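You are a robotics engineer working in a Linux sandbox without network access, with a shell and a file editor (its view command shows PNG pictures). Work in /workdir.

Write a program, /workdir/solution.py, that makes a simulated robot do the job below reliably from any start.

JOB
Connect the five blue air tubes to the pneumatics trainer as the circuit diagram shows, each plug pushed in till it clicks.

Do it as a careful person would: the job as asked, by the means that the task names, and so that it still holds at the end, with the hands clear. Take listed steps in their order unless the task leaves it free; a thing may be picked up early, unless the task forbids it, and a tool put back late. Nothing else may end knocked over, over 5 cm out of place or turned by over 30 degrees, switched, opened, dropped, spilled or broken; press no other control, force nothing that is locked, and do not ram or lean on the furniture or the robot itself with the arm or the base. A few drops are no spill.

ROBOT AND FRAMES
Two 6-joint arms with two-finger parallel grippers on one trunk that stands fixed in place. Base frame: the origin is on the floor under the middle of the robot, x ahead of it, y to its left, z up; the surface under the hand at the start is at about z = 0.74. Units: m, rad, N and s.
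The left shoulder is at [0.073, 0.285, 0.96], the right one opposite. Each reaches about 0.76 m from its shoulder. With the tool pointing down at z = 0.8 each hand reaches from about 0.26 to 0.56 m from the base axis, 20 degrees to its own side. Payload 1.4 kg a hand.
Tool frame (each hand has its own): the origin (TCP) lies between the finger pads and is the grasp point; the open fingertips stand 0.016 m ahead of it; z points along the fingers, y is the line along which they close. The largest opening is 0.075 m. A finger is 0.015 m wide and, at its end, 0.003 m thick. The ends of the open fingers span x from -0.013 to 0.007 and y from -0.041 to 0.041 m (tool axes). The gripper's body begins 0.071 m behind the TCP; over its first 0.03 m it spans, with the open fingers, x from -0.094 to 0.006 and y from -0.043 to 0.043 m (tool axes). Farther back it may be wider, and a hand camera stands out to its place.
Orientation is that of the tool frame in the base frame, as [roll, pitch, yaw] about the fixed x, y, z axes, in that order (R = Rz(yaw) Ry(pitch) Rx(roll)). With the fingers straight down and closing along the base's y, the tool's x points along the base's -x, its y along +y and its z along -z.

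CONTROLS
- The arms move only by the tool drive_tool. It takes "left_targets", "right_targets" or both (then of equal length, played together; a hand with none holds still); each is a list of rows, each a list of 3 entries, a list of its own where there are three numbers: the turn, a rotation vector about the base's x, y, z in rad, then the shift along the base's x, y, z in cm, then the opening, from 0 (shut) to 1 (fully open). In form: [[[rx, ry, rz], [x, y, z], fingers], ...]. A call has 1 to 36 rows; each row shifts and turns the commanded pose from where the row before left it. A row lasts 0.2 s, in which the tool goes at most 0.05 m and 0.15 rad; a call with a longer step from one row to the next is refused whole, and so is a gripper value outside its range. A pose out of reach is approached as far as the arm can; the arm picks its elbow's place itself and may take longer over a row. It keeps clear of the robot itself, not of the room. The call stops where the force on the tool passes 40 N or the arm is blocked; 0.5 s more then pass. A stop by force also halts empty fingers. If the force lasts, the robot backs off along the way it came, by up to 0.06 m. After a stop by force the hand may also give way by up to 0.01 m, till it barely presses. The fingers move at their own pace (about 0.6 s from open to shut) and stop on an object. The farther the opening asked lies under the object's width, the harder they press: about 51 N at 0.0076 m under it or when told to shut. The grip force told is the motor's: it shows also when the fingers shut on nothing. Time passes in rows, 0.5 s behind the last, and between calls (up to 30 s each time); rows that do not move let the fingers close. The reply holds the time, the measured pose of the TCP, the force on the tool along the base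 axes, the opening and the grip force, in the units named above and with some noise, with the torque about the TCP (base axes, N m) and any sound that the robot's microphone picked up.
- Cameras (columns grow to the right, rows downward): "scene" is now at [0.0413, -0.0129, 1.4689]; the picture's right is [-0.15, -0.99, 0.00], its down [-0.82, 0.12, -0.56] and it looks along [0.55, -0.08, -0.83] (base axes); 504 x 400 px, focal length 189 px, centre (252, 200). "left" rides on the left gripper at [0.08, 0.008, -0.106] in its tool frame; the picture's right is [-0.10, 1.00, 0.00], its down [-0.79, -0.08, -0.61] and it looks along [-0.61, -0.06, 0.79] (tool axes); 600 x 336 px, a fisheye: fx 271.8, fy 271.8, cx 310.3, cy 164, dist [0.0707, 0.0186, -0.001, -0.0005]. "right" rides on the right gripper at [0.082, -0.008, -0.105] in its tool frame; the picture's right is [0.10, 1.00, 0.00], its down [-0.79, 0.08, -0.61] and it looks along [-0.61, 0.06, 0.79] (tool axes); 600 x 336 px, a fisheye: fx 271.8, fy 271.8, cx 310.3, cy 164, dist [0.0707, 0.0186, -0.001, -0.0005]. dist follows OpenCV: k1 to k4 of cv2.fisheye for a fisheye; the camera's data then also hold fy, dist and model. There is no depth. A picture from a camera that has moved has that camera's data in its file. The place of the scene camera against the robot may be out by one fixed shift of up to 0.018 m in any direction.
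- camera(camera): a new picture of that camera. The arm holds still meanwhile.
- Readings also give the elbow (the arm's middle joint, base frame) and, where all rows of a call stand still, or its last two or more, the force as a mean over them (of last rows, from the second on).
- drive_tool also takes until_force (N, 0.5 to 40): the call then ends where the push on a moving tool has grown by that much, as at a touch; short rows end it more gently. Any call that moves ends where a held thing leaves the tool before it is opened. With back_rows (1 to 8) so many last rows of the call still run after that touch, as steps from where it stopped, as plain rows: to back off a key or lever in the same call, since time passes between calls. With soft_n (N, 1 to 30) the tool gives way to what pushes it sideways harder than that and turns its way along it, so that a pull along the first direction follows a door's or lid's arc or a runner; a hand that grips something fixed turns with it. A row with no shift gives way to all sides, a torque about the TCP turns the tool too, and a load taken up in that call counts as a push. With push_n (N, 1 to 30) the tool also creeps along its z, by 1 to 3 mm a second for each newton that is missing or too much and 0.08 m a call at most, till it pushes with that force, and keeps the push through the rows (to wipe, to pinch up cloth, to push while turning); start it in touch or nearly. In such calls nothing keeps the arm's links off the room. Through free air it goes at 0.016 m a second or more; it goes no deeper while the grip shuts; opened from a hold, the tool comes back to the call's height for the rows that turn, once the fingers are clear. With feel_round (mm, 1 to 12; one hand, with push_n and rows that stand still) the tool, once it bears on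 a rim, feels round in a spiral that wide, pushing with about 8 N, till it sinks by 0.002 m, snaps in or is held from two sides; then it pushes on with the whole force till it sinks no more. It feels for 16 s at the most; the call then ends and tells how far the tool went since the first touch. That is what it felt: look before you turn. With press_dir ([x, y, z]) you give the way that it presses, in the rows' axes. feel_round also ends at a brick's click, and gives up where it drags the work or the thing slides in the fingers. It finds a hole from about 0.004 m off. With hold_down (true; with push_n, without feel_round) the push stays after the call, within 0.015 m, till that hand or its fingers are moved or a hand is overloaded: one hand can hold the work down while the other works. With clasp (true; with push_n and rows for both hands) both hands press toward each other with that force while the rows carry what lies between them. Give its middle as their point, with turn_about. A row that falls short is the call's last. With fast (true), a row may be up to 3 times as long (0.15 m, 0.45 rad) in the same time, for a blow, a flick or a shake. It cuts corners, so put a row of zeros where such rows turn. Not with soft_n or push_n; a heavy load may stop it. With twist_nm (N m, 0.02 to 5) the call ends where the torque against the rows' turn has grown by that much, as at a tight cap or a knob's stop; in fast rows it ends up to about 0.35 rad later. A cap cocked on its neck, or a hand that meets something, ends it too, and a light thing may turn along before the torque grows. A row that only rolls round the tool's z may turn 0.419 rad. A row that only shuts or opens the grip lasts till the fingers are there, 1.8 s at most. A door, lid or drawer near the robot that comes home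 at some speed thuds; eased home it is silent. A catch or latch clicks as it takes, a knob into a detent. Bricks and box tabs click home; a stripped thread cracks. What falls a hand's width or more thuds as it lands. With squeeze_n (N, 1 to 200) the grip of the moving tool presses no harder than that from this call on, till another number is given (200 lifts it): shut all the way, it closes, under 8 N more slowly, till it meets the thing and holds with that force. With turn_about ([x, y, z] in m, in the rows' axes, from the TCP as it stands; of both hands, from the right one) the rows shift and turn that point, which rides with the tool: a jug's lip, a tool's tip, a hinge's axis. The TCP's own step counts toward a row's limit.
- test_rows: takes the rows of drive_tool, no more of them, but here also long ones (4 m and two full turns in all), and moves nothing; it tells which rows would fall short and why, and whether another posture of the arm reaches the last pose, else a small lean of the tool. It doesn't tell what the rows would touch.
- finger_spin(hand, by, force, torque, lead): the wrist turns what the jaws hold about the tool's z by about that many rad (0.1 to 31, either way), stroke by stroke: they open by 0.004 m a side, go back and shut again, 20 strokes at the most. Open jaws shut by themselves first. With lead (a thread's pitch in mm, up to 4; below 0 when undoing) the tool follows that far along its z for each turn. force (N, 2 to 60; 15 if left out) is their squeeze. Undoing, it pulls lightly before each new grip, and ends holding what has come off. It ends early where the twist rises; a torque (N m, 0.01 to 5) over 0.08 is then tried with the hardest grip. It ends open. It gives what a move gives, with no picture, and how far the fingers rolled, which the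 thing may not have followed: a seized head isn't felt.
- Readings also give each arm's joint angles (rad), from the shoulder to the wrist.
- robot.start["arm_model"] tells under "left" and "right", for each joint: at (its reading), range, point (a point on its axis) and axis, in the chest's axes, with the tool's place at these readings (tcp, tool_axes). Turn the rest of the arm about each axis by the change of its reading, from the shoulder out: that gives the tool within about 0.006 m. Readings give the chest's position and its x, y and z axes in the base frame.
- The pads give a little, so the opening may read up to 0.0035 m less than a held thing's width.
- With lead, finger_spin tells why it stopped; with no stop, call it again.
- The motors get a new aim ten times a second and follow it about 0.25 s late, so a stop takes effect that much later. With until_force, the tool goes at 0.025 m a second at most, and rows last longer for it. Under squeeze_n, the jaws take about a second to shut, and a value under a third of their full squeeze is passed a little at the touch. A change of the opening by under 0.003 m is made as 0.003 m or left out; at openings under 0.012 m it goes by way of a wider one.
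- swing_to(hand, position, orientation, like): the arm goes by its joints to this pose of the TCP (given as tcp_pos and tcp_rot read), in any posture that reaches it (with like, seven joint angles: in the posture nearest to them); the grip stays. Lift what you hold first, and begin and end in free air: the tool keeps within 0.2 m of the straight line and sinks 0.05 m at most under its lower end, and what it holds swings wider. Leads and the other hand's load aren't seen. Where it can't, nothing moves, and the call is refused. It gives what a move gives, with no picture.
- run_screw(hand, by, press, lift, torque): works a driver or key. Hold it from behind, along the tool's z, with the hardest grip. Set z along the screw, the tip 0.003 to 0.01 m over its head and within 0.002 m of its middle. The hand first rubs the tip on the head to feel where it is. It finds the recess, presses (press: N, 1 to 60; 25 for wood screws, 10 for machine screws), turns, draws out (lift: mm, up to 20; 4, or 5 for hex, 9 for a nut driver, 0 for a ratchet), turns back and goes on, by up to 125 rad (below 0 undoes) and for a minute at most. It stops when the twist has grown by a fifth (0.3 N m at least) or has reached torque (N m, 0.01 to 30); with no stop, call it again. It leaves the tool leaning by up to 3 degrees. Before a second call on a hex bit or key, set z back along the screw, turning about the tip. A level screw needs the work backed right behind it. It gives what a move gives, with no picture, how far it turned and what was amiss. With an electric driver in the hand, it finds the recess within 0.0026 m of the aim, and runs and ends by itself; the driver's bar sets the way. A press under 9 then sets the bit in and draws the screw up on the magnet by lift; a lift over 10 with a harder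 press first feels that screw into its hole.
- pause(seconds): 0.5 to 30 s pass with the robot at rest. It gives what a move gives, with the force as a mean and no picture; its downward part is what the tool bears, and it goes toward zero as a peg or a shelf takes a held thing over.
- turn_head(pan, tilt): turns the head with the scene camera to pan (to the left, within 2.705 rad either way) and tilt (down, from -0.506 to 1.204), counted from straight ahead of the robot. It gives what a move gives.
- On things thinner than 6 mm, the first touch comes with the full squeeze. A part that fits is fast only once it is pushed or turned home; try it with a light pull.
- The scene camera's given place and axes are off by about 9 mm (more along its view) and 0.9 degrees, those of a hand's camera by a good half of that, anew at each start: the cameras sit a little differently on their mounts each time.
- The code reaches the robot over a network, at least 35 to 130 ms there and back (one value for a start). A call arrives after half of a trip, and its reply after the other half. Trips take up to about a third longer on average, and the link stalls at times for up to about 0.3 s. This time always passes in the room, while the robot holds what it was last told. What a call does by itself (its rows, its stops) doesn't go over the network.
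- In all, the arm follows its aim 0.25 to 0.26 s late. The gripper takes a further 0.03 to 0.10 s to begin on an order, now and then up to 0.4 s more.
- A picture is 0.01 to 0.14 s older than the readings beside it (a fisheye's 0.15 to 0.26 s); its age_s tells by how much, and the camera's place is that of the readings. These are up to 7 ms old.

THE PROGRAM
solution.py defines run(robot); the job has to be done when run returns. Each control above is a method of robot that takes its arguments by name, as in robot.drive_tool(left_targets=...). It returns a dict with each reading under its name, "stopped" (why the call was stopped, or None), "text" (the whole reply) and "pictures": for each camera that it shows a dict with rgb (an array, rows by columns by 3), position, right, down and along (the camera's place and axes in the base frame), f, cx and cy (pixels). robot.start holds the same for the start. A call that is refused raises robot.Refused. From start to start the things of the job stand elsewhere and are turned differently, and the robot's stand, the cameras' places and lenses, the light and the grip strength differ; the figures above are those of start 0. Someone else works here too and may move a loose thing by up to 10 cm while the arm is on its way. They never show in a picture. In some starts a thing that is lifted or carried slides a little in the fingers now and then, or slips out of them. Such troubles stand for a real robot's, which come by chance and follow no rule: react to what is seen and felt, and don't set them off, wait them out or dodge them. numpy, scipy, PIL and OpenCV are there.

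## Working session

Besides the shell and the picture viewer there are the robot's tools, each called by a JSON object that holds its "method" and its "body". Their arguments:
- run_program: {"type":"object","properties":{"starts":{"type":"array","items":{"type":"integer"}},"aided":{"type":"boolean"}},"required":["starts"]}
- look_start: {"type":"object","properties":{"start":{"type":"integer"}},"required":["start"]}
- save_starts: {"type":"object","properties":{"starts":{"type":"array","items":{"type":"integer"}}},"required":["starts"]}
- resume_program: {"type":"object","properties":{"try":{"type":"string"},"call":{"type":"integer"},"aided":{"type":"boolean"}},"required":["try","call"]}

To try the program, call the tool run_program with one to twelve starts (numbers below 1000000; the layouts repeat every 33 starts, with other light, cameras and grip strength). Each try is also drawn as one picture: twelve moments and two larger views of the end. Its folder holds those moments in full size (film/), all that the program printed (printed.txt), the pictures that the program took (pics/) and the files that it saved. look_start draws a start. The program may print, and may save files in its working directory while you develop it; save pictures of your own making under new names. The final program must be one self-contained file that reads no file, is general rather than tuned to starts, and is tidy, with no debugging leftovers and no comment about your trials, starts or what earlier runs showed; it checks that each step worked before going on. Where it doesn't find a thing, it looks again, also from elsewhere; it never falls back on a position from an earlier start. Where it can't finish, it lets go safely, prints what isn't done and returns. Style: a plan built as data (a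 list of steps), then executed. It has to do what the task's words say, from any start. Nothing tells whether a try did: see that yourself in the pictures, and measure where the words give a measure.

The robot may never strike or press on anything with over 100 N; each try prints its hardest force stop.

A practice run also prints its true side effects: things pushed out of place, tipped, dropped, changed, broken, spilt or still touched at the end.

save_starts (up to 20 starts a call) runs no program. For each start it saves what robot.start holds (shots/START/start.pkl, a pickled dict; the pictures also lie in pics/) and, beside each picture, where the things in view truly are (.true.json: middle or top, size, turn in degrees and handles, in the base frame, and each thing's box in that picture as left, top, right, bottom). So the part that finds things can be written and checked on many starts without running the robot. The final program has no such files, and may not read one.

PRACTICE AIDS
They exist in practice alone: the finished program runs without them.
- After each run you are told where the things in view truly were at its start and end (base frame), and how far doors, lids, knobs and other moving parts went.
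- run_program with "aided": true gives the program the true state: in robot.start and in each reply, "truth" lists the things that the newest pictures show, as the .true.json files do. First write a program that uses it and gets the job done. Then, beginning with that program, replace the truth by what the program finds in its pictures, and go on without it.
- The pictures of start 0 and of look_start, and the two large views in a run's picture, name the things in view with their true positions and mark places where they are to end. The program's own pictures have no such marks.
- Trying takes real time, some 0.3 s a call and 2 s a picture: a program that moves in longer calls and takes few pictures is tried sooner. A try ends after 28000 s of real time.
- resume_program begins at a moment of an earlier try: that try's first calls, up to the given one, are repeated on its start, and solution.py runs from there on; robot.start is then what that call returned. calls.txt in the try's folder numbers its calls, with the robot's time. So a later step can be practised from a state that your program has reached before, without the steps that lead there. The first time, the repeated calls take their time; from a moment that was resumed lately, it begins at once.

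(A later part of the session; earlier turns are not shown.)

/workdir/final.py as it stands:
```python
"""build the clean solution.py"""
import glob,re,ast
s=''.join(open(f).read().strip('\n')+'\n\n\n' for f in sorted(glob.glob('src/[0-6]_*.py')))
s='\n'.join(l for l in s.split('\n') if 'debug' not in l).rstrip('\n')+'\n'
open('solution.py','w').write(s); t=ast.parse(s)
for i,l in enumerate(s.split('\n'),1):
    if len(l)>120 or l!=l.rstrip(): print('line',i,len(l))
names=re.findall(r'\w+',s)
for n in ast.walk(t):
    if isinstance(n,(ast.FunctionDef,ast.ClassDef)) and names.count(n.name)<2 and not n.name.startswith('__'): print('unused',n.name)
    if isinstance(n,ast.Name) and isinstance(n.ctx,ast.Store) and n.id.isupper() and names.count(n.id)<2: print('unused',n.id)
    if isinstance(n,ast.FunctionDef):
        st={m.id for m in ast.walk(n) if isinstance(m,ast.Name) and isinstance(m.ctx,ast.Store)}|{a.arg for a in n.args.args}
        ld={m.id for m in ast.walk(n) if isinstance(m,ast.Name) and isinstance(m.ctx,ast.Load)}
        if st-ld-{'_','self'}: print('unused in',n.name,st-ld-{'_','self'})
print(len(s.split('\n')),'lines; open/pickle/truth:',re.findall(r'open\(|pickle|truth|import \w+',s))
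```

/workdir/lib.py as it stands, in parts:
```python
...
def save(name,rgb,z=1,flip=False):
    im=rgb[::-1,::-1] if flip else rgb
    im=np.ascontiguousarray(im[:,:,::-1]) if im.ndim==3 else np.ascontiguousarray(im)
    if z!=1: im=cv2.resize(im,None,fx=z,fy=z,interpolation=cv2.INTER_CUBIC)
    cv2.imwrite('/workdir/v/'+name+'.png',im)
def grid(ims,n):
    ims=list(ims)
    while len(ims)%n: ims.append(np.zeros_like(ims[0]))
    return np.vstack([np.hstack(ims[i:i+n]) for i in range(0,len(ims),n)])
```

{"method": "resume_program", "body": {"try": "045_start1132", "call": 780, "aided": true}}

```text
start 1132: the program ran to its end; ended at 1042 s after 22 calls; force stops 0; side effects: none; picture: runs/047_start1132/film.png
truly, at the start (base frame, m): blue air tube middle [0.401, 0.287, 0.744]; tube plug middle [0.515, 0.29, 0.746], turned -110.0 degrees; tube plug middle [0.487, 0.211, 0.746], turned -110.0 degrees; blue air tube middle [0.389, -0.003, 0.744]; tube plug middle [0.461, 0.086, 0.746], turned -61.0 degrees; tube plug middle [0.502, 0.013, 0.746], turned -60.0 degrees; blue air tube middle [0.384, -0.116, 0.744]; tube plug middle [0.49, -0.08, 0.746], turned -90.0 degrees; tube plug middle [0.49, -0.164, 0.746], turned -90.0 degrees; blue air tube middle [0.301, -0.196, 0.744]; tube plug middle [0.412, -0.168, 0.746], turned -98.0 degrees; tube plug middle [0.401, -0.252, 0.746], turned -98.0 degrees; blue air tube middle [0.396, -0.323, 0.744]; tube plug middle [0.503, -0.283, 0.746], turned -91.0 degrees; tube plug middle [0.501, -0.367, 0.746], turned -91.0 degrees
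truly, at the end (base frame, m): blue air tube middle [0.424, 0.165, 0.766]; tube plug middle [0.529, 0.205, 0.784], turned -90.0 degrees; tube plug middle [0.529, 0.125, 0.784], turned -90.0 degrees; blue air tube middle [0.425, -0.002, 0.763]; tube plug middle [0.528, 0.035, 0.784], turned -91.0 degrees; tube plug middle [0.529, -0.038, 0.785], turned -90.0 degrees; blue air tube middle [0.445, -0.162, 0.767]; tube plug middle [0.528, -0.083, 0.785], turned -89.0 degrees; tube plug middle [0.528, -0.268, 0.785], turned -92.0 degrees; blue air tube middle [0.45, -0.031, 0.77]; tube plug middle [0.528, 0.079, 0.785], turned -87.0 degrees; tube plug middle [0.528, -0.152, 0.785], turned -92.0 degrees; blue air tube middle [0.431, -0.294, 0.767]; tube plug middle [0.528, -0.198, 0.784], turned -89.0 degrees; tube plug middle [0.528, -0.391, 0.784], turned -93.0 degrees
start [0.529, 0.529, 0.528, 0.526, 0.529, 0.528, 0.528, 0.528, 0.528, 0.528] [(4, 0), (6, 0)] 2
end [0.529, 0.529, 0.528, 0.528, 0.529, 0.528, 0.528, 0.528, 0.528, 0.528] [(4, 0), (6, 0)] 23
calls 23 {0, 1, 2, 3, 4, 5, 6, 7, 8, 9} False
```

```bash
cd /workdir; python3 final.py; cp solution.py solution_048.py; rm -rf src_048; cp -r src src_048; python3 -c "import ast;ast.parse(open('solution.py').read())"; tail -95 solution.py
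```

```text
unused run
1891 lines; open/pickle/truth: ['import itertools', 'import dataclass', 'import cv2', 'import numpy']
                self.tugged |= started
            finally:
                self.let_go(grasp.arm, min(grasp.gap, 0.024))
        raise Trouble("no plug could be brought in")

    def connect(self, pair):
        for _ in range(5):
            if self.is_done(pair):
                return
            self.plug_in(pair)
        if not self.is_done(pair):
            raise Trouble("the plugs do not stay in")

    def secure(self, port):
        """Press a seated plug in once more if its tube was tugged at, or if a click is lacking."""
        if port not in self.tugged and not self.lacks_a_click():
            return
        scene = self.survey(self.port_frame(port)[1, 3])
        if port not in self.seated:
            raise Trouble("it has come out")
        grasps = list(self.direct_grasps(scene, Wish(scene.seated[port], port, 0.0, [])))
        if not grasps:
            raise Trouble("no hand gets at it")
        grasp = min(grasps, key=lambda grasp: grasp.cost)
        try:
            self.reach_for(grasp, scene)
            self.push_home(grasp.arm, self.close_on(grasp), port, FIRM_PUSHES if self.lacks_a_click() else LIGHT_PUSHES)
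            self.tugged.discard(port)
        finally:
            self.let_go(grasp.arm, min(grasp.gap, 0.024))


# ---------------------------------------------------------------- the plan

ROUNDS = 3


@dataclass
class Step:
    name: str
    action: callable
    arguments: tuple = ()


def preparing_steps(job, arms):
    return ([Step("find the trainer", job.locate_trainer)]
            + [Step(f"calibrate the {arm.side} camera", job.calibrate, (arm,)) for arm in arms]
            + [Step("read the diagram", job.read_circuit)])


def connecting_steps(job):
    """The missing tubes from left to right, a short one before a long one that spans it."""
    return [Step(f"connect {describe(pair)}", job.connect, (pair,)) for pair in sorted(job.missing(), key=max)]


def checking_steps(job):
    """A look at all ports, then the seated plugs one by one, those that were tugged at first."""
    ports = sorted(job.seated, key=lambda port: port not in job.tugged)
    return ([Step("inspect the plugs", job.inspect)]
            + [Step(f"secure the plug in {PORT_NAMES[port]}", job.secure, (port,)) for port in ports])


def leaving_steps(job):
    return [Step(f"clear the {arm.side} hand", arm.park) for arm in job.arms]


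def execute(step, robot):
    """Carry out one step; tells whether it worked."""
    try:
        step.action(*step.arguments)
    except (Trouble, robot.Refused, ValueError) as reason:
        print(f"Could not {step.name}: {reason}")
        return False
    return True


def run(robot):
    job = Job(robot)
    prepared = any(all(execute(step, robot) for step in preparing_steps(job, arms))
                   for arms in (job.arms, job.arms[::-1]))
    for _ in range(ROUNDS):
        if prepared and job.missing():
            for plan in (connecting_steps, checking_steps):
                for step in plan(job):
                    execute(step, robot)
    for step in leaving_steps(job):
        execute(step, robot)
    if not prepared:
        print("Not done: no tube is connected.")
    elif job.missing():
        print("Not done:", ", ".join(map(describe, job.missing())))
    elif job.lacks_a_click():
        print("Not done: a plug was heard to let go and did not click again.")
    else:
        print("All five tubes are connected.")
```

{"method": "run_program", "body": {"starts": [1155,1158,1161,1164,1167,1170,1173,1176,1179,1182,1185]}}

```text
start 1155: the program ran to its end; ended at 570 s after 439 calls; force stops 0; side effects: none; picture: runs/048_start1155/film.png
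truly, at the start (base frame, m): blue air tube middle [0.329, 0.242, 0.744]; tube plug middle [0.438, 0.276, 0.746], turned -94.0 degrees; tube plug middle [0.432, 0.193, 0.746], turned -94.0 degrees; blue air tube middle [0.337, 0.069, 0.745]; tube plug middle [0.452, 0.058, 0.746], turned -116.0 degrees; tube plug middle [0.41, -0.017, 0.747], turned -117.0 degrees; blue air tube middle [0.417, -0.031, 0.744]; tube plug middle [0.522, 0.014, 0.746], turned -88.0 degrees; tube plug middle [0.524, -0.07, 0.746], turned -88.0 degrees; blue air tube middle [0.402, -0.141, 0.744]; tube plug middle [0.514, -0.117, 0.746], turned -100.0 degrees; tube plug middle [0.5, -0.2, 0.746], turned -100.0 degrees; blue air tube middle [0.391, -0.369, 0.744]; tube plug middle [0.504, -0.36, 0.746], turned -107.0 degrees; tube plug middle [0.48, -0.44, 0.746], turned -107.0 degrees
truly, at the end (base frame, m): blue air tube middle [0.424, 0.164, 0.766]; tube plug middle [0.529, 0.205, 0.784], turned -90.0 degrees; tube plug middle [0.529, 0.125, 0.784], turned -90.0 degrees; blue air tube middle [0.423, 0.001, 0.777]; tube plug middle [0.529, 0.035, 0.785], turned -90.0 degrees; tube plug middle [0.529, -0.038, 0.785], turned -91.0 degrees; blue air tube middle [0.436, -0.036, 0.778]; tube plug middle [0.529, 0.079, 0.785], turned -88.0 degrees; tube plug middle [0.528, -0.152, 0.785], turned -94.0 degrees; blue air tube middle [0.431, -0.175, 0.765]; tube plug middle [0.528, -0.083, 0.784], turned -89.0 degrees; tube plug middle [0.528, -0.268, 0.784], turned -91.0 degrees; blue air tube middle [0.432, -0.294, 0.768]; tube plug middle [0.529, -0.198, 0.785], turned -89.0 degrees; tube plug middle [0.528, -0.392, 0.784], turned -90.0 degrees
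All five tubes are connected.

start 1158: the program ran to its end; ended at 673 s after 503 calls; force stops 0; side effects: none; picture: runs/048_start1158/film.png
truly, at the start (base frame, m): blue air tube middle [0.392, 0.38, 0.744]; tube plug middle [0.506, 0.379, 0.746], turned -112.0 degrees; tube plug middle [0.474, 0.301, 0.746], turned -112.0 degrees; blue air tube middle [0.26, 0.044, 0.743]; tube plug middle [0.368, 0.078, 0.746], turned -94.0 degrees; tube plug middle [0.363, -0.005, 0.746], turned -94.0 degrees; blue air tube middle [0.409, -0.044, 0.754]; tube plug middle [0.503, 0.022, 0.746], turned -82.0 degrees; tube plug middle [0.516, -0.061, 0.746], turned -81.0 degrees; blue air tube middle [0.326, -0.082, 0.744]; tube plug middle [0.44, -0.075, 0.746], turned -108.0 degrees; tube plug middle [0.413, -0.155, 0.746], turned -108.0 degrees; blue air tube middle [0.35, -0.301, 0.744]; tube plug middle [0.448, -0.242, 0.746], turned -81.0 degrees; tube plug middle [0.461, -0.325, 0.746], turned -81.0 degrees
truly, at the end (base frame, m): blue air tube middle [0.424, 0.266, 0.766]; tube plug middle [0.529, 0.305, 0.785], turned -90.0 degrees; tube plug middle [0.529, 0.225, 0.784], turned -90.0 degrees; blue air tube middle [0.424, 0.101, 0.768]; tube plug middle [0.528, 0.136, 0.785], turned -93.0 degrees; tube plug middle [0.529, 0.063, 0.785], turned -91.0 degrees; blue air tube middle [0.438, 0.059, 0.772]; tube plug middle [0.529, 0.179, 0.785], turned -87.0 degrees; tube plug middle [0.528, -0.052, 0.784], turned -93.0 degrees; blue air tube middle [0.429, -0.076, 0.772]; tube plug middle [0.529, 0.016, 0.785], turned -87.0 degrees; tube plug middle [0.528, -0.168, 0.784], turned -92.0 degrees; blue air tube middle [0.431, -0.194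, 0.771]; tube plug middle [0.528, -0.098, 0.784], turned -88.0 degrees; tube plug middle [0.528, -0.292, 0.784], turned -91.0 degrees
All five tubes are connected.

start 1161: the program ran to its end; ended at 905 s after 678 calls; force stops 0; side effects: none; picture: runs/048_start1161/film.png
truly, at the start (base frame, m): blue air tube middle [0.318, 0.327, 0.744]; tube plug middle [0.429, 0.357, 0.746], turned -96.0 degrees; tube plug middle [0.419, 0.273, 0.746], turned -96.0 degrees; blue air tube middle [0.375, 0.234, 0.744]; tube plug middle [0.493, 0.255, 0.746], turned -109.0 degrees; tube plug middle [0.465, 0.176, 0.746], turned -109.0 degrees; blue air tube middle [0.377, 0.047, 0.744]; tube plug middle [0.489, 0.069, 0.746], turned -100.0 degrees; tube plug middle [0.474, -0.013, 0.746], turned -100.0 degrees; blue air tube middle [0.365, -0.137, 0.744]; tube plug middle [0.463, -0.079, 0.746], turned -80.0 degrees; tube plug middle [0.477, -0.159, 0.746], turned -81.0 degrees; blue air tube middle [0.288, -0.184, 0.746]; tube plug middle [0.365, -0.251, 0.747], turned -151.0 degrees; tube plug middle [0.354, -0.266, 0.746], turned -122.0 degrees; teal t-shirt middle [0.448, -0.74, 0.77], its own corners (two of the hem, then the upper outer ends) [[0.371, -0.719, 0.742], [0.437, -0.769, 0.744], [0.436, -0.826, 0.741], [0.393, -0.651, 0.741]], the middle of its top edge [0.547, -0.765, 0.749], 17% lying open
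truly, at the end (base frame, m): blue air tube middle [0.424, 0.316, 0.766]; tube plug middle [0.529, 0.355, 0.785], turned -90.0 degrees; tube plug middle [0.529, 0.275, 0.784], turned -90.0 degrees; blue air tube middle [0.425, 0.133, 0.769]; tube plug middle [0.529, 0.185, 0.784], turned -91.0 degrees; tube plug middle [0.527, 0.113, 0.784], turned -90.0 degrees; blue air tube middle [0.44, 0.108, 0.771]; tube plug middle [0.529, 0.23, 0.785], turned -89.0 degrees; tube plug middle [0.529, -0.002, 0.785], turned -91.0 degrees; blue air tube middle [0.431, -0.026, 0.767]; tube plug middle [0.529, 0.067, 0.784], turned -88.0 degrees; tube plug middle [0.529, -0.118, 0.785], turned -90.0 degrees; blue air tube middle [0.431, -0.145, 0.77]; tube plug middle [0.529, -0.048, 0.785], turned -88.0 degrees; tube plug middle [0.529, -0.242, 0.785], turned -90.0 degrees; teal t-shirt middle [0.448, -0.74, 0.77], its own corners (two of the hem, then the upper outer ends) [[0.371, -0.719, 0.742], [0.437, -0.769, 0.744], [0.436, -0.826, 0.741], [0.393, -0.651, 0.741]], the middle of its top edge [0.547, -0.765, 0.749], 17% lying open
While connecting valve 2 to green IN: the fingers did not close on the tube
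All five tubes are connected.

start 1164: the program ran to its end; ended at 568 s after 461 calls; force stops 0; side effects: none; picture: runs/048_start1164/film.png
truly, at the start (base frame, m): blue air tube middle [0.314, 0.141, 0.746]; tube plug middle [0.405, 0.208, 0.746], turned -76.0 degrees; tube plug middle [0.428, 0.129, 0.746], turned -74.0 degrees; blue air tube middle [0.383, 0.108, 0.744]; tube plug middle [0.493, 0.13, 0.746], turned -101.0 degrees; tube plug middle [0.481, 0.047, 0.746], turned -101.0 degrees; blue air tube middle [0.343, -0.06, 0.744]; tube plug middle [0.42, 0.024, 0.746], turned -64.0 degrees; tube plug middle [0.457, -0.051, 0.746], turned -64.0 degrees; blue air tube middle [0.347, -0.177, 0.744]; tube plug middle [0.462, -0.177, 0.746], turned -112.0 degrees; tube plug middle [0.43, -0.255, 0.746], turned -112.0 degrees; blue air tube middle [0.371, -0.407, 0.744]; tube plug middle [0.452, -0.327, 0.746], turned -67.0 degrees; tube plug middle [0.485, -0.404, 0.746], turned -67.0 degrees
truly, at the end (base frame, m): blue air tube middle [0.424, 0.215, 0.766]; tube plug middle [0.529, 0.255, 0.785], turned -90.0 degrees; tube plug middle [0.529, 0.175, 0.784], turned -89.0 degrees; blue air tube middle [0.424, 0.05, 0.766]; tube plug middle [0.529, 0.085, 0.784], turned -91.0 degrees; tube plug middle [0.528, 0.012, 0.785], turned -90.0 degrees; blue air tube middle [0.438, 0.012, 0.77]; tube plug middle [0.529, 0.129, 0.785], turned -87.0 degrees; tube plug middle [0.528, -0.102, 0.785], turned -92.0 degrees; blue air tube middle [0.43, -0.125, 0.77]; tube plug middle [0.529, -0.033, 0.785], turned -89.0 degrees; tube plug middle [0.529, -0.218, 0.785], turned -91.0 degrees; blue air tube middle [0.431, -0.244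, 0.771]; tube plug middle [0.529, -0.148, 0.785], turned -89.0 degrees; tube plug middle [0.528, -0.342, 0.785], turned -92.0 degrees
All five tubes are connected.

start 1167: the program ran to its end; ended at 576 s after 434 calls; force stops 0; side effects: none; picture: runs/048_start1167/film.png
truly, at the start (base frame, m): blue air tube middle [0.405, 0.331, 0.744]; tube plug middle [0.518, 0.314, 0.746], turned -120.0 degrees; tube plug middle [0.476, 0.242, 0.746], turned -120.0 degrees; blue air tube middle [0.397, 0.036, 0.744]; tube plug middle [0.499, 0.09, 0.746], turned -83.0 degrees; tube plug middle [0.506, 0.005, 0.746], turned -83.0 degrees; blue air tube middle [0.408, -0.007, 0.745]; tube plug middle [0.513, 0.035, 0.746], turned -90.0 degrees; tube plug middle [0.514, -0.036, 0.746], turned -82.0 degrees; blue air tube middle [0.333, -0.188, 0.744]; tube plug middle [0.414, -0.108, 0.746], turned -67.0 degrees; tube plug middle [0.447, -0.185, 0.746], turned -67.0 degrees; blue air tube middle [0.362, -0.361, 0.744]; tube plug middle [0.455, -0.295, 0.746], turned -76.0 degrees; tube plug middle [0.475, -0.376, 0.746], turned -76.0 degrees
truly, at the end (base frame, m): blue air tube middle [0.424, 0.265, 0.769]; tube plug middle [0.528, 0.305, 0.785], turned -90.0 degrees; tube plug middle [0.529, 0.225, 0.784], turned -89.0 degrees; blue air tube middle [0.425, 0.097, 0.764]; tube plug middle [0.529, 0.135, 0.785], turned -90.0 degrees; tube plug middle [0.529, 0.062, 0.785], turned -89.0 degrees; blue air tube middle [0.437, 0.062, 0.773]; tube plug middle [0.529, 0.179, 0.785], turned -88.0 degrees; tube plug middle [0.529, -0.052, 0.785], turned -91.0 degrees; blue air tube middle [0.43, -0.074, 0.771]; tube plug middle [0.529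, 0.017, 0.785], turned -89.0 degrees; tube plug middle [0.528, -0.168, 0.784], turned -91.0 degrees; blue air tube middle [0.431, -0.194, 0.77]; tube plug middle [0.529, -0.098, 0.785], turned -89.0 degrees; tube plug middle [0.528, -0.292, 0.784], turned -91.0 degrees
All five tubes are connected.

start 1170: the program ran to its end; ended at 620 s after 486 calls; force stops 0; side effects: none; picture: runs/048_start1170/film.png
truly, at the start (base frame, m): blue air tube middle [0.355, 0.235, 0.744]; tube plug middle [0.41, 0.334, 0.746], turned -52.0 degrees; tube plug middle [0.466, 0.267, 0.746], turned -52.0 degrees; blue air tube middle [0.353, 0.188, 0.748]; tube plug middle [0.456, 0.139, 0.747], turned -137.0 degrees; tube plug middle [0.401, 0.088, 0.746], turned -132.0 degrees; blue air tube middle [0.399, 0.015, 0.744]; tube plug middle [0.496, 0.075, 0.746], turned -80.0 degrees; tube plug middle [0.51, -0.008, 0.746], turned -80.0 degrees; blue air tube middle [0.349, -0.172, 0.748]; tube plug middle [0.433, -0.093, 0.746], turned -68.0 degrees; tube plug middle [0.459, -0.164, 0.746], turned -63.0 degrees; blue air tube middle [0.357, -0.165, 0.746]; tube plug middle [0.467, -0.144, 0.747], turned -100.0 degrees; tube plug middle [0.456, -0.222, 0.746], turned -99.0 degrees; circuit diagram middle [0.709, -0.021, 0.873], turned -88.0 degrees
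truly, at the end (base frame, m): blue air tube middle [0.424, 0.266, 0.767]; tube plug middle [0.529, 0.305, 0.785], turned -90.0 degrees; tube plug middle [0.529, 0.225, 0.784], turned -90.0 degrees; blue air tube middle [0.425, 0.099, 0.764]; tube plug middle [0.529, 0.135, 0.785], turned -90.0 degrees; tube plug middle [0.529, 0.062, 0.785], turned -89.0 degrees; blue air tube middle [0.437, 0.064, 0.771]; tube plug middle [0.529, 0.179, 0.785], turned -87.0 degrees; tube plug middle [0.529, -0.052, 0.785], turned -92.0 degrees; blue air tube middle [0.43, -0.076, 0.768]; tube plug middle [0.529, 0.017, 0.785], turned -89.0 degrees; tube plug middle [0.528, -0.168, 0.784], turned -92.0 degrees; blue air tube middle [0.431, -0.195, 0.771]; tube plug middle [0.529, -0.098, 0.785], turned -90.0 degrees; tube plug middle [0.528, -0.292, 0.785], turned -91.0 degrees
All five tubes are connected.

start 1173: the program ran to its end; ended at 587 s after 455 calls; force stops 0; side effects: none; picture: runs/048_start1173/film.png
truly, at the start (base frame, m): blue air tube middle [0.258, 0.247, 0.743]; tube plug middle [0.36, 0.299, 0.746], turned -84.0 degrees; tube plug middle [0.368, 0.216, 0.746], turned -84.0 degrees; blue air tube middle [0.332, 0.042, 0.744]; tube plug middle [0.434, 0.088, 0.746], turned -88.0 degrees; tube plug middle [0.442, 0.008, 0.746], turned -87.0 degrees; blue air tube middle [0.381, -0.06, 0.744]; tube plug middle [0.497, -0.071, 0.746], turned -119.0 degrees; tube plug middle [0.448, -0.158, 0.746], turned -124.0 degrees; blue air tube middle [0.379, -0.167, 0.746]; tube plug middle [0.466, -0.084, 0.747], turned -68.0 degrees; tube plug middle [0.496, -0.198, 0.746], turned -83.0 degrees; blue air tube middle [0.313, -0.316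, 0.744]; tube plug middle [0.421, -0.28, 0.746], turned -93.0 degrees; tube plug middle [0.417, -0.364, 0.746], turned -93.0 degrees
truly, at the end (base frame, m): blue air tube middle [0.424, 0.266, 0.768]; tube plug middle [0.529, 0.305, 0.785], turned -90.0 degrees; tube plug middle [0.529, 0.225, 0.785], turned -90.0 degrees; blue air tube middle [0.425, 0.1, 0.764]; tube plug middle [0.529, 0.135, 0.785], turned -91.0 degrees; tube plug middle [0.529, 0.063, 0.785], turned -91.0 degrees; blue air tube middle [0.439, 0.062, 0.767]; tube plug middle [0.529, 0.179, 0.785], turned -89.0 degrees; tube plug middle [0.529, -0.052, 0.785], turned -91.0 degrees; blue air tube middle [0.431, -0.074, 0.767]; tube plug middle [0.529, 0.017, 0.785], turned -89.0 degrees; tube plug middle [0.528, -0.168, 0.784], turned -90.0 degrees; blue air tube middle [0.432, -0.194, 0.769]; tube plug middle [0.529, -0.098, 0.785], turned -89.0 degrees; tube plug middle [0.529, -0.292, 0.785], turned -90.0 degrees
All five tubes are connected.

start 1176: the program ran to its end; ended at 785 s after 621 calls; force stops 0; side effects: none; picture: runs/048_start1176/film.png
truly, at the start (base frame, m): blue air tube middle [0.408, 0.312, 0.744]; tube plug middle [0.499, 0.382, 0.746], turned -74.0 degrees; tube plug middle [0.522, 0.301, 0.746], turned -74.0 degrees; blue air tube middle [0.399, 0.161, 0.744]; tube plug middle [0.51, 0.19, 0.746], turned -97.0 degrees; tube plug middle [0.5, 0.107, 0.746], turned -96.0 degrees; blue air tube middle [0.356, 0.003, 0.744]; tube plug middle [0.464, 0.041, 0.746], turned -93.0 degrees; tube plug middle [0.46, -0.046, 0.746], turned -94.0 degrees; blue air tube middle [0.312, 0.004, 0.746]; tube plug middle [0.42, -0.02, 0.746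], turned -125.0 degrees; tube plug middle [0.385, -0.083, 0.746], turned -119.0 degrees; blue air tube middle [0.412, -0.256, 0.744]; tube plug middle [0.515, -0.207, 0.746], turned -86.0 degrees; tube plug middle [0.521, -0.291, 0.746], turned -86.0 degrees
truly, at the end (base frame, m): blue air tube middle [0.424, 0.266, 0.77]; tube plug middle [0.529, 0.305, 0.785], turned -90.0 degrees; tube plug middle [0.529, 0.225, 0.785], turned -90.0 degrees; blue air tube middle [0.425, 0.099, 0.764]; tube plug middle [0.529, 0.135, 0.784], turned -90.0 degrees; tube plug middle [0.529, 0.062, 0.784], turned -89.0 degrees; blue air tube middle [0.431, -0.075, 0.765]; tube plug middle [0.528, 0.017, 0.784], turned -89.0 degrees; tube plug middle [0.528, -0.168, 0.784], turned -92.0 degrees; blue air tube middle [0.449, 0.072, 0.773]; tube plug middle [0.529, 0.179, 0.785], turned -87.0 degrees; tube plug middle [0.528, -0.052, 0.785], turned -92.0 degrees; blue air tube middle [0.431, -0.195, 0.768]; tube plug middle [0.528, -0.098, 0.784], turned -88.0 degrees; tube plug middle [0.528, -0.292, 0.784], turned -91.0 degrees
While connecting air to valve 1: the fingers did not close on the plug
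All five tubes are connected.

start 1179: the program ran to its end; ended at 992 s after 780 calls; force stops 0; side effects: none; picture: runs/048_start1179/film.png
truly, at the start (base frame, m): blue air tube middle [0.295, 0.232, 0.744]; tube plug middle [0.364, 0.323, 0.746], turned -59.0 degrees; tube plug middle [0.408, 0.251, 0.746], turned -59.0 degrees; blue air tube middle [0.393, 0.006, 0.745]; tube plug middle [0.473, 0.079, 0.746], turned -63.0 degrees; tube plug middle [0.511, 0.005, 0.746], turned -63.0 degrees; blue air tube middle [0.329, -0.019, 0.752]; tube plug middle [0.427, 0.041, 0.746], turned -82.0 degrees; tube plug middle [0.439, -0.042, 0.746], turned -82.0 degrees; blue air tube middle [0.282, 0.021, 0.743]; tube plug middle [0.394, -0.001, 0.746], turned -123.0 degrees; tube plug middle [0.349, -0.071, 0.746], turned -123.0 degrees; blue air tube middle [0.325, -0.151, 0.744]; tube plug middle [0.439, -0.15, 0.746], turned -111.0 degrees; tube plug middle [0.409, -0.229, 0.746], turned -111.0 degrees
truly, at the end (base frame, m): blue air tube middle [0.424, 0.266, 0.767]; tube plug middle [0.529, 0.305, 0.785], turned -90.0 degrees; tube plug middle [0.529, 0.225, 0.784], turned -90.0 degrees; blue air tube middle [0.426, 0.113, 0.763]; tube plug middle [0.529, 0.135, 0.784], turned -91.0 degrees; tube plug middle [0.527, 0.063, 0.783], turned -91.0 degrees; blue air tube middle [0.434, -0.081, 0.766]; tube plug middle [0.529, 0.017, 0.784], turned -89.0 degrees; tube plug middle [0.528, -0.168, 0.784], turned -92.0 degrees; blue air tube middle [0.435, 0.065, 0.781]; tube plug middle [0.528, 0.179, 0.785], turned -86.0 degrees; tube plug middle [0.527, -0.052, 0.786], turned -94.0 degrees; blue air tube middle [0.432, -0.195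, 0.768]; tube plug middle [0.529, -0.098, 0.785], turned -89.0 degrees; tube plug middle [0.528, -0.292, 0.785], turned -91.0 degrees
While connecting yellow OUT to cylinder A: the tube is caught
While connecting yellow OUT to cylinder A: the tube is caught
While connecting yellow OUT to cylinder A: the tube is caught
While connecting yellow OUT to cylinder A: the tube is caught
All five tubes are connected.

start 1182: the program ran to its end; ended at 911 s after 694 calls; force stops 0; side effects: none; picture: runs/048_start1182/film.png
truly, at the start (base frame, m): blue air tube middle [0.37, 0.444, 0.744]; tube plug middle [0.479, 0.478, 0.746], turned -94.0 degrees; tube plug middle [0.473, 0.394, 0.746], turned -94.0 degrees; blue air tube middle [0.299, 0.206, 0.744]; tube plug middle [0.392, 0.273, 0.746], turned -75.0 degrees; tube plug middle [0.413, 0.192, 0.746], turned -75.0 degrees; blue air tube middle [0.41, 0.225, 0.748]; tube plug middle [0.522, 0.222, 0.746], turned -113.0 degrees; tube plug middle [0.49, 0.145, 0.746], turned -113.0 degrees; blue air tube middle [0.328, 0.065, 0.744]; tube plug middle [0.431, 0.114, 0.746], turned -86.0 degrees; tube plug middle [0.437, 0.03, 0.746], turned -86.0 degrees; blue air tube middle [0.382, -0.226, 0.744]; tube plug middle [0.495, -0.211, 0.746], turned -104.0 degrees; tube plug middle [0.475, -0.293, 0.746], turned -104.0 degrees; teal t-shirt middle [0.448, -0.691, 0.77], its own corners (two of the hem, then the upper outer ends) [[0.37, -0.67, 0.742], [0.437, -0.719, 0.744], [0.436, -0.776, 0.741], [0.393, -0.601, 0.741]], the middle of its top edge [0.546, -0.715, 0.749], 17% lying open
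truly, at the end (base frame, m): blue air tube middle [0.425, 0.365, 0.764]; tube plug middle [0.529, 0.405, 0.784], turned -91.0 degrees; tube plug middle [0.529, 0.325, 0.785], turned -90.0 degrees; blue air tube middle [0.43, 0.026, 0.768]; tube plug middle [0.529, 0.117, 0.784], turned -88.0 degrees; tube plug middle [0.528, -0.068, 0.784], turned -92.0 degrees; blue air tube middle [0.425, 0.197, 0.768]; tube plug middle [0.528, 0.235, 0.784], turned -90.0 degrees; tube plug middle [0.526, 0.161, 0.785], turned -87.0 degrees; blue air tube middle [0.437, 0.162, 0.769]; tube plug middle [0.529, 0.279, 0.785], turned -86.0 degrees; tube plug middle [0.528, 0.048, 0.785], turned -94.0 degrees; blue air tube middle [0.431, -0.094, 0.769]; tube plug middle [0.528, 0.002, 0.784], turned -88.0 degrees; tube plug middle [0.528, -0.192, 0.784], turned -91.0 degrees; teal t-shirt middle [0.448, -0.691, 0.77], its own corners (two of the hem, then the upper outer ends) [[0.37, -0.67, 0.742], [0.437, -0.719, 0.744], [0.436, -0.776, 0.741], [0.393, -0.601, 0.741]], the middle of its top edge [0.546, -0.715, 0.749], 17% lying open
While connecting valve 2 to green IN: the tube is caught
While connecting valve 2 to green IN: the tube is caught
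While connecting valve 2 to green IN: the tube is caught
While connecting valve 2 to green IN: the tube is caught
While connecting valve 2 to green IN: the tube is caught
While connecting yellow OUT to cylinder A: the tube is caught
While connecting yellow OUT to cylinder A: the tube is caught
All five tubes are connected.

start 1185: the program ran to its end; ended at 559 s after 450 calls; force stops 0; side effects: none; picture: runs/048_start1185/film.png
truly, at the start (base frame, m): blue air tube middle [0.404, 0.299, 0.744]; tube plug middle [0.513, 0.333, 0.746], turned -94.0 degrees; tube plug middle [0.507, 0.249, 0.746], turned -94.0 degrees; blue air tube middle [0.361, 0.112, 0.748]; tube plug middle [0.446, 0.182, 0.747], turned -70.0 degrees; tube plug middle [0.468, 0.134, 0.747], turned -58.0 degrees; blue air tube middle [0.416, 0.123, 0.744]; tube plug middle [0.525, 0.155, 0.746], turned -97.0 degrees; tube plug middle [0.519, 0.07, 0.746], turned -96.0 degrees; blue air tube middle [0.344, -0.124, 0.744]; tube plug middle [0.458, -0.12, 0.746], turned -109.0 degrees; tube plug middle [0.43, -0.199, 0.746], turned -109.0 degrees; blue air tube middle [0.295, -0.311, 0.744]; tube plug middle [0.369, -0.224, 0.746], turned -62.0 degrees; tube plug middle [0.409, -0.298, 0.746], turned -62.0 degrees; teal t-shirt middle [0.448, -0.791, 0.77], its own corners (two of the hem, then the upper outer ends) [[0.37, -0.77, 0.742], [0.437, -0.819, 0.744], [0.436, -0.876, 0.741], [0.393, -0.701, 0.741]], the middle of its top edge [0.546, -0.815, 0.749], 17% lying open
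truly, at the end (base frame, m): blue air tube middle [0.424, 0.265, 0.767]; tube plug middle [0.529, 0.305, 0.785], turned -90.0 degrees; tube plug middle [0.529, 0.225, 0.785], turned -90.0 degrees; blue air tube middle [0.437, 0.063, 0.769]; tube plug middle [0.528, 0.179, 0.784], turned -88.0 degrees; tube plug middle [0.528, -0.052, 0.784], turned -93.0 degrees; blue air tube middle [0.425, 0.103, 0.766]; tube plug middle [0.529, 0.135, 0.785], turned -91.0 degrees; tube plug middle [0.528, 0.063, 0.785], turned -93.0 degrees; blue air tube middle [0.43, -0.074, 0.769]; tube plug middle [0.529, 0.017, 0.785], turned -89.0 degrees; tube plug middle [0.528, -0.168, 0.784], turned -91.0 degrees; blue air tube middle [0.431, -0.194, 0.769]; tube plug middle [0.529, -0.098, 0.785], turned -89.0 degrees; tube plug middle [0.528, -0.292, 0.784], turned -91.0 degrees
All five tubes are connected.
```

View /workdir/runs/048_start1182/film.png

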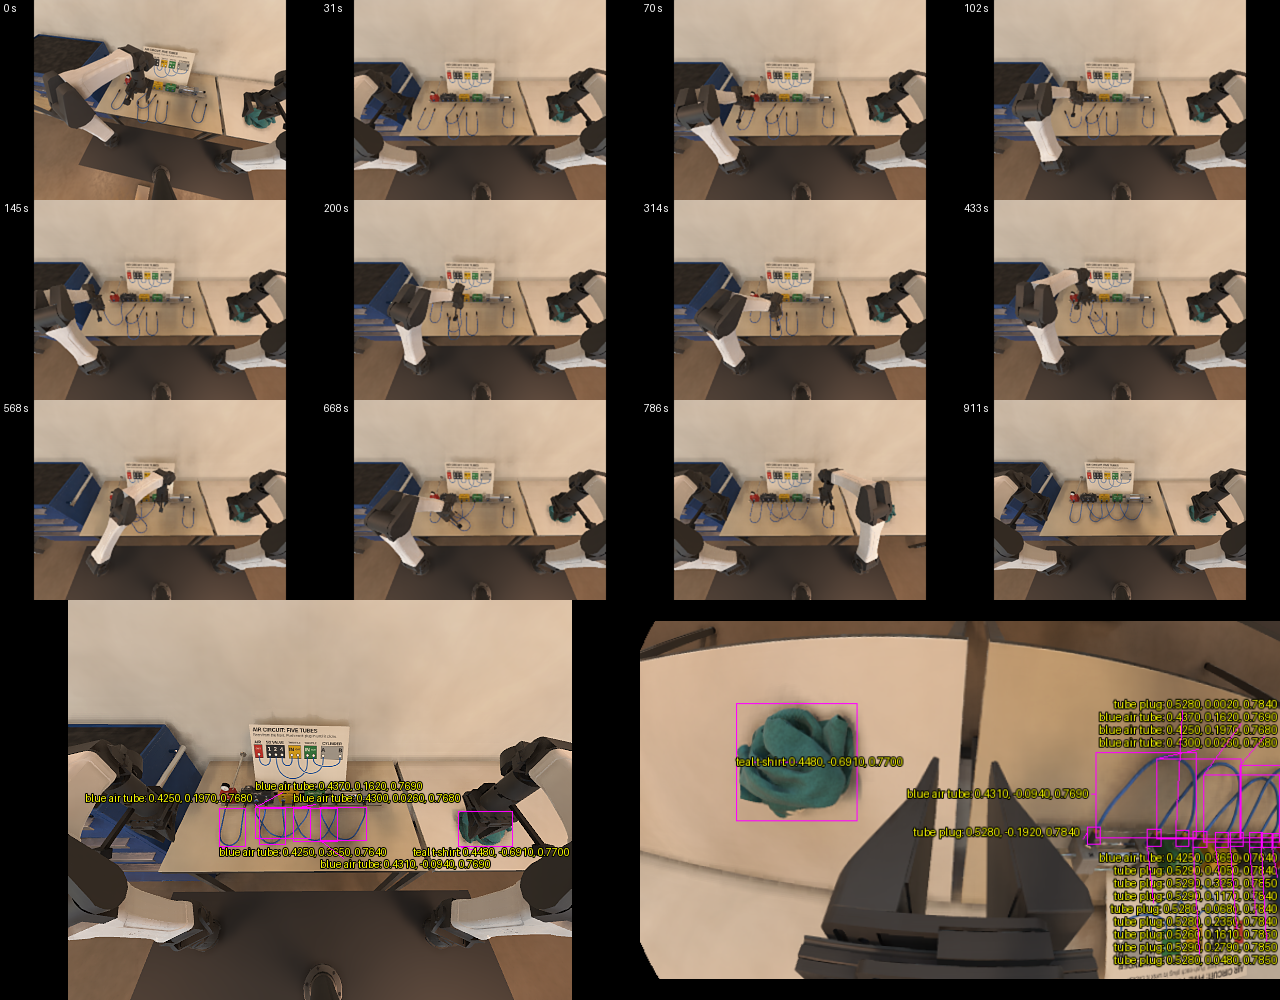

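```bash
cd /workdir; cat showpics.py; ls runs/048_start1182/pics | grep png | tr '\n' ' '; echo; ls runs/048_start1179/pics | grep png | tr '\n' ' '
```

```text
import sys,lib,cv2,pickle,numpy as np
log,_=pickle.load(open(f'runs/{sys.argv[1]}/log.pkl','rb')); ims=[]
for c in sys.argv[2:]:
    i=int(c)
    while log[i][0]!='camera': i-=1
    h=log[i][1]['camera']; im=np.array(log[i][2]['pictures'][h]['rgb']); im=im[::-1,::-1] if h!='scene' else cv2.resize(im[60:330,10:494],(600,336))
    im=np.ascontiguousarray(im); cv2.putText(im,f'{i} {h}',(5,20),0,0.6,(255,255,0),2); ims.append(im)
lib.save('a',lib.grid(ims,3 if len(ims)>4 else 2),1 if len(ims)>4 else 1.3)
000_left.png 000_right.png 000_scene.png 006_scene.png 008_left.png 011_left.png 013_left.png 016_left.png 018_left.png 021_left.png 023_left.png 028_right.png 031_right.png 033_right.png 035_right.png 038_right.png 040_right.png 043_right.png 048_left.png 050_left.png 053_left.png 055_left.png 058_left.png 073_left.png 079_left.png 110_left.png 112_left.png 114_left.png 117_left.png 119_left.png 133_left.png 139_left.png 156_left.png 158_left.png 160_left.png 163_left.png 165_left.png 178_left.png 184_left.png 199_left.png 202_left.png 204_left.png 206_left.png 208_left.png 224_left.png 229_left.png 240_left.png 242_left.png 244_left.png 246_left.png 249_left.png 268_left.png 270_left.png 272_left.png 274_left.png 277_left.png 296_left.png 298_left.png 300_left.png 302_left.png 304_left.png 324_left.png 326_left.png 328_left.png 330_left.png 332_left.png 346_left.png 348_left.png 350_left.png 352_left.png 355_left.png 375_left.png 377_left.png 379_left.png 381_left.png 383_left.png 403_left.png 405_left.png 407_left.png 409_left.png 412_left.png 423_left.png 428_left.png 439_left.png 441_left.png 443_left.png 445_left.png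 447_left.png 461_left.png 466_left.png 478_left.png 480_left.png 482_left.png 485_left.png 488_right.png 490_right.png 492_right.png 511_right.png 513_right.png 515_right.png 517_right.png 519_right.png 538_right.png 540_right.png 542_right.png 544_right.png 547_left.png 549_left.png 552_left.png 566_left.png 571_left.png 581_left.png 583_left.png 586_left.png 588_left.png 590_left.png 603_left.png 605_left.png 607_left.png 609_left.png 613_right.png 615_right.png 617_right.png 630_right.png 635_right.png 650_right.png 652_right.png 654_right.png 656_right.png 658_right.png 675_right.png 680_right.png 695_right.png 697_right.png 699_right.png 701_right.png 703_right.png 716_right.png 721_right.png 733_right.png 735_right.png 737_right.png 739_right.png 742_left.png 744_left.png 746_left.png 748_left.png 
000_left.png 000_right.png 000_scene.png 006_scene.png 008_left.png 011_left.png 013_left.png 016_left.png 018_left.png 020_left.png 023_left.png 028_right.png 030_right.png 033_right.png 035_right.png 037_right.png 040_right.png 042_right.png 048_left.png 050_left.png 052_left.png 055_left.png 058_left.png 071_left.png 076_left.png 091_left.png 093_left.png 095_left.png 098_left.png 101_left.png 114_left.png 120_left.png 143_left.png 146_left.png 148_left.png 150_left.png 153_left.png 167_left.png 172_left.png 186_left.png 188_left.png 190_left.png 193_left.png 195_left.png 208_left.png 213_left.png 224_left.png 227_left.png 229_left.png 231_left.png 233_left.png 249_left.png 255_left.png 266_left.png 268_left.png 270_left.png 272_left.png 274_left.png 289_left.png 294_left.png 307_right.png 309_right.png 311_right.png 313_right.png 315_right.png 340_right.png 345_right.png 359_right.png 361_right.png 363_right.png 365_right.png 367_right.png 369_right.png 371_right.png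 373_right.png 376_right.png 397_right.png 399_right.png 401_right.png 403_right.png 405_right.png 424_right.png 426_right.png 428_right.png 430_right.png 434_left.png 436_left.png 438_left.png 457_right.png 459_right.png 461_right.png 463_right.png 465_right.png 479_right.png 484_right.png 494_right.png 496_right.png 498_right.png 500_right.png 503_right.png 516_right.png 521_right.png 533_right.png 535_right.png 537_right.png 539_right.png 541_right.png 553_right.png 558_right.png 565_right.png 570_right.png 581_right.png 583_right.png 585_right.png 587_right.png 590_right.png 602_right.png 607_right.png 618_right.png 620_right.png 622_right.png 625_right.png 628_left.png 630_left.png 632_left.png 651_right.png 653_right.png 655_right.png 657_right.png 659_right.png 672_right.png 677_right.png 697_right.png 699_right.png 701_right.png 703_right.png 705_right.png 717_right.png 722_right.png 735_right.png 737_right.png 739_right.png 741_right.png 743_right.png 757_right.png 760_right.png 762_right.png 764_right.png 766_right.png 782_right.png 787_right.png 799_right.png 802_right.png 804_right.png 806_right.png 809_left.png 811_left.png 813_left.png 815_left.png 818_right.png 820_right.png 822_right.png 824_right.png 826_right.png 
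```

```bash
cd /workdir; cat > sp.py <<'E'
import sys,lib,cv2,glob,numpy as np
from PIL import Image
ims=[]
for c in sys.argv[2:]:
    f=glob.glob(f'runs/{sys.argv[1]}/pics/{int(c):03d}_*.png')[0]; im=np.ascontiguousarray(np.array(Image.open(f).convert('RGB'))[::-1,::-1])
    cv2.putText(im,f.split('/')[-1][:-4],(5,20),0,0.6,(255,255,0),2); ims.append(im)
lib.save('a',lib.grid(ims,3 if len(ims)>4 else 2),1 if len(ims)>4 else 1.3)
E
python3 sp.py 048_start1182 199 240 249 268 277 296 304 324 332 346 355 375 383 403 412
```

```text
(no output)
```

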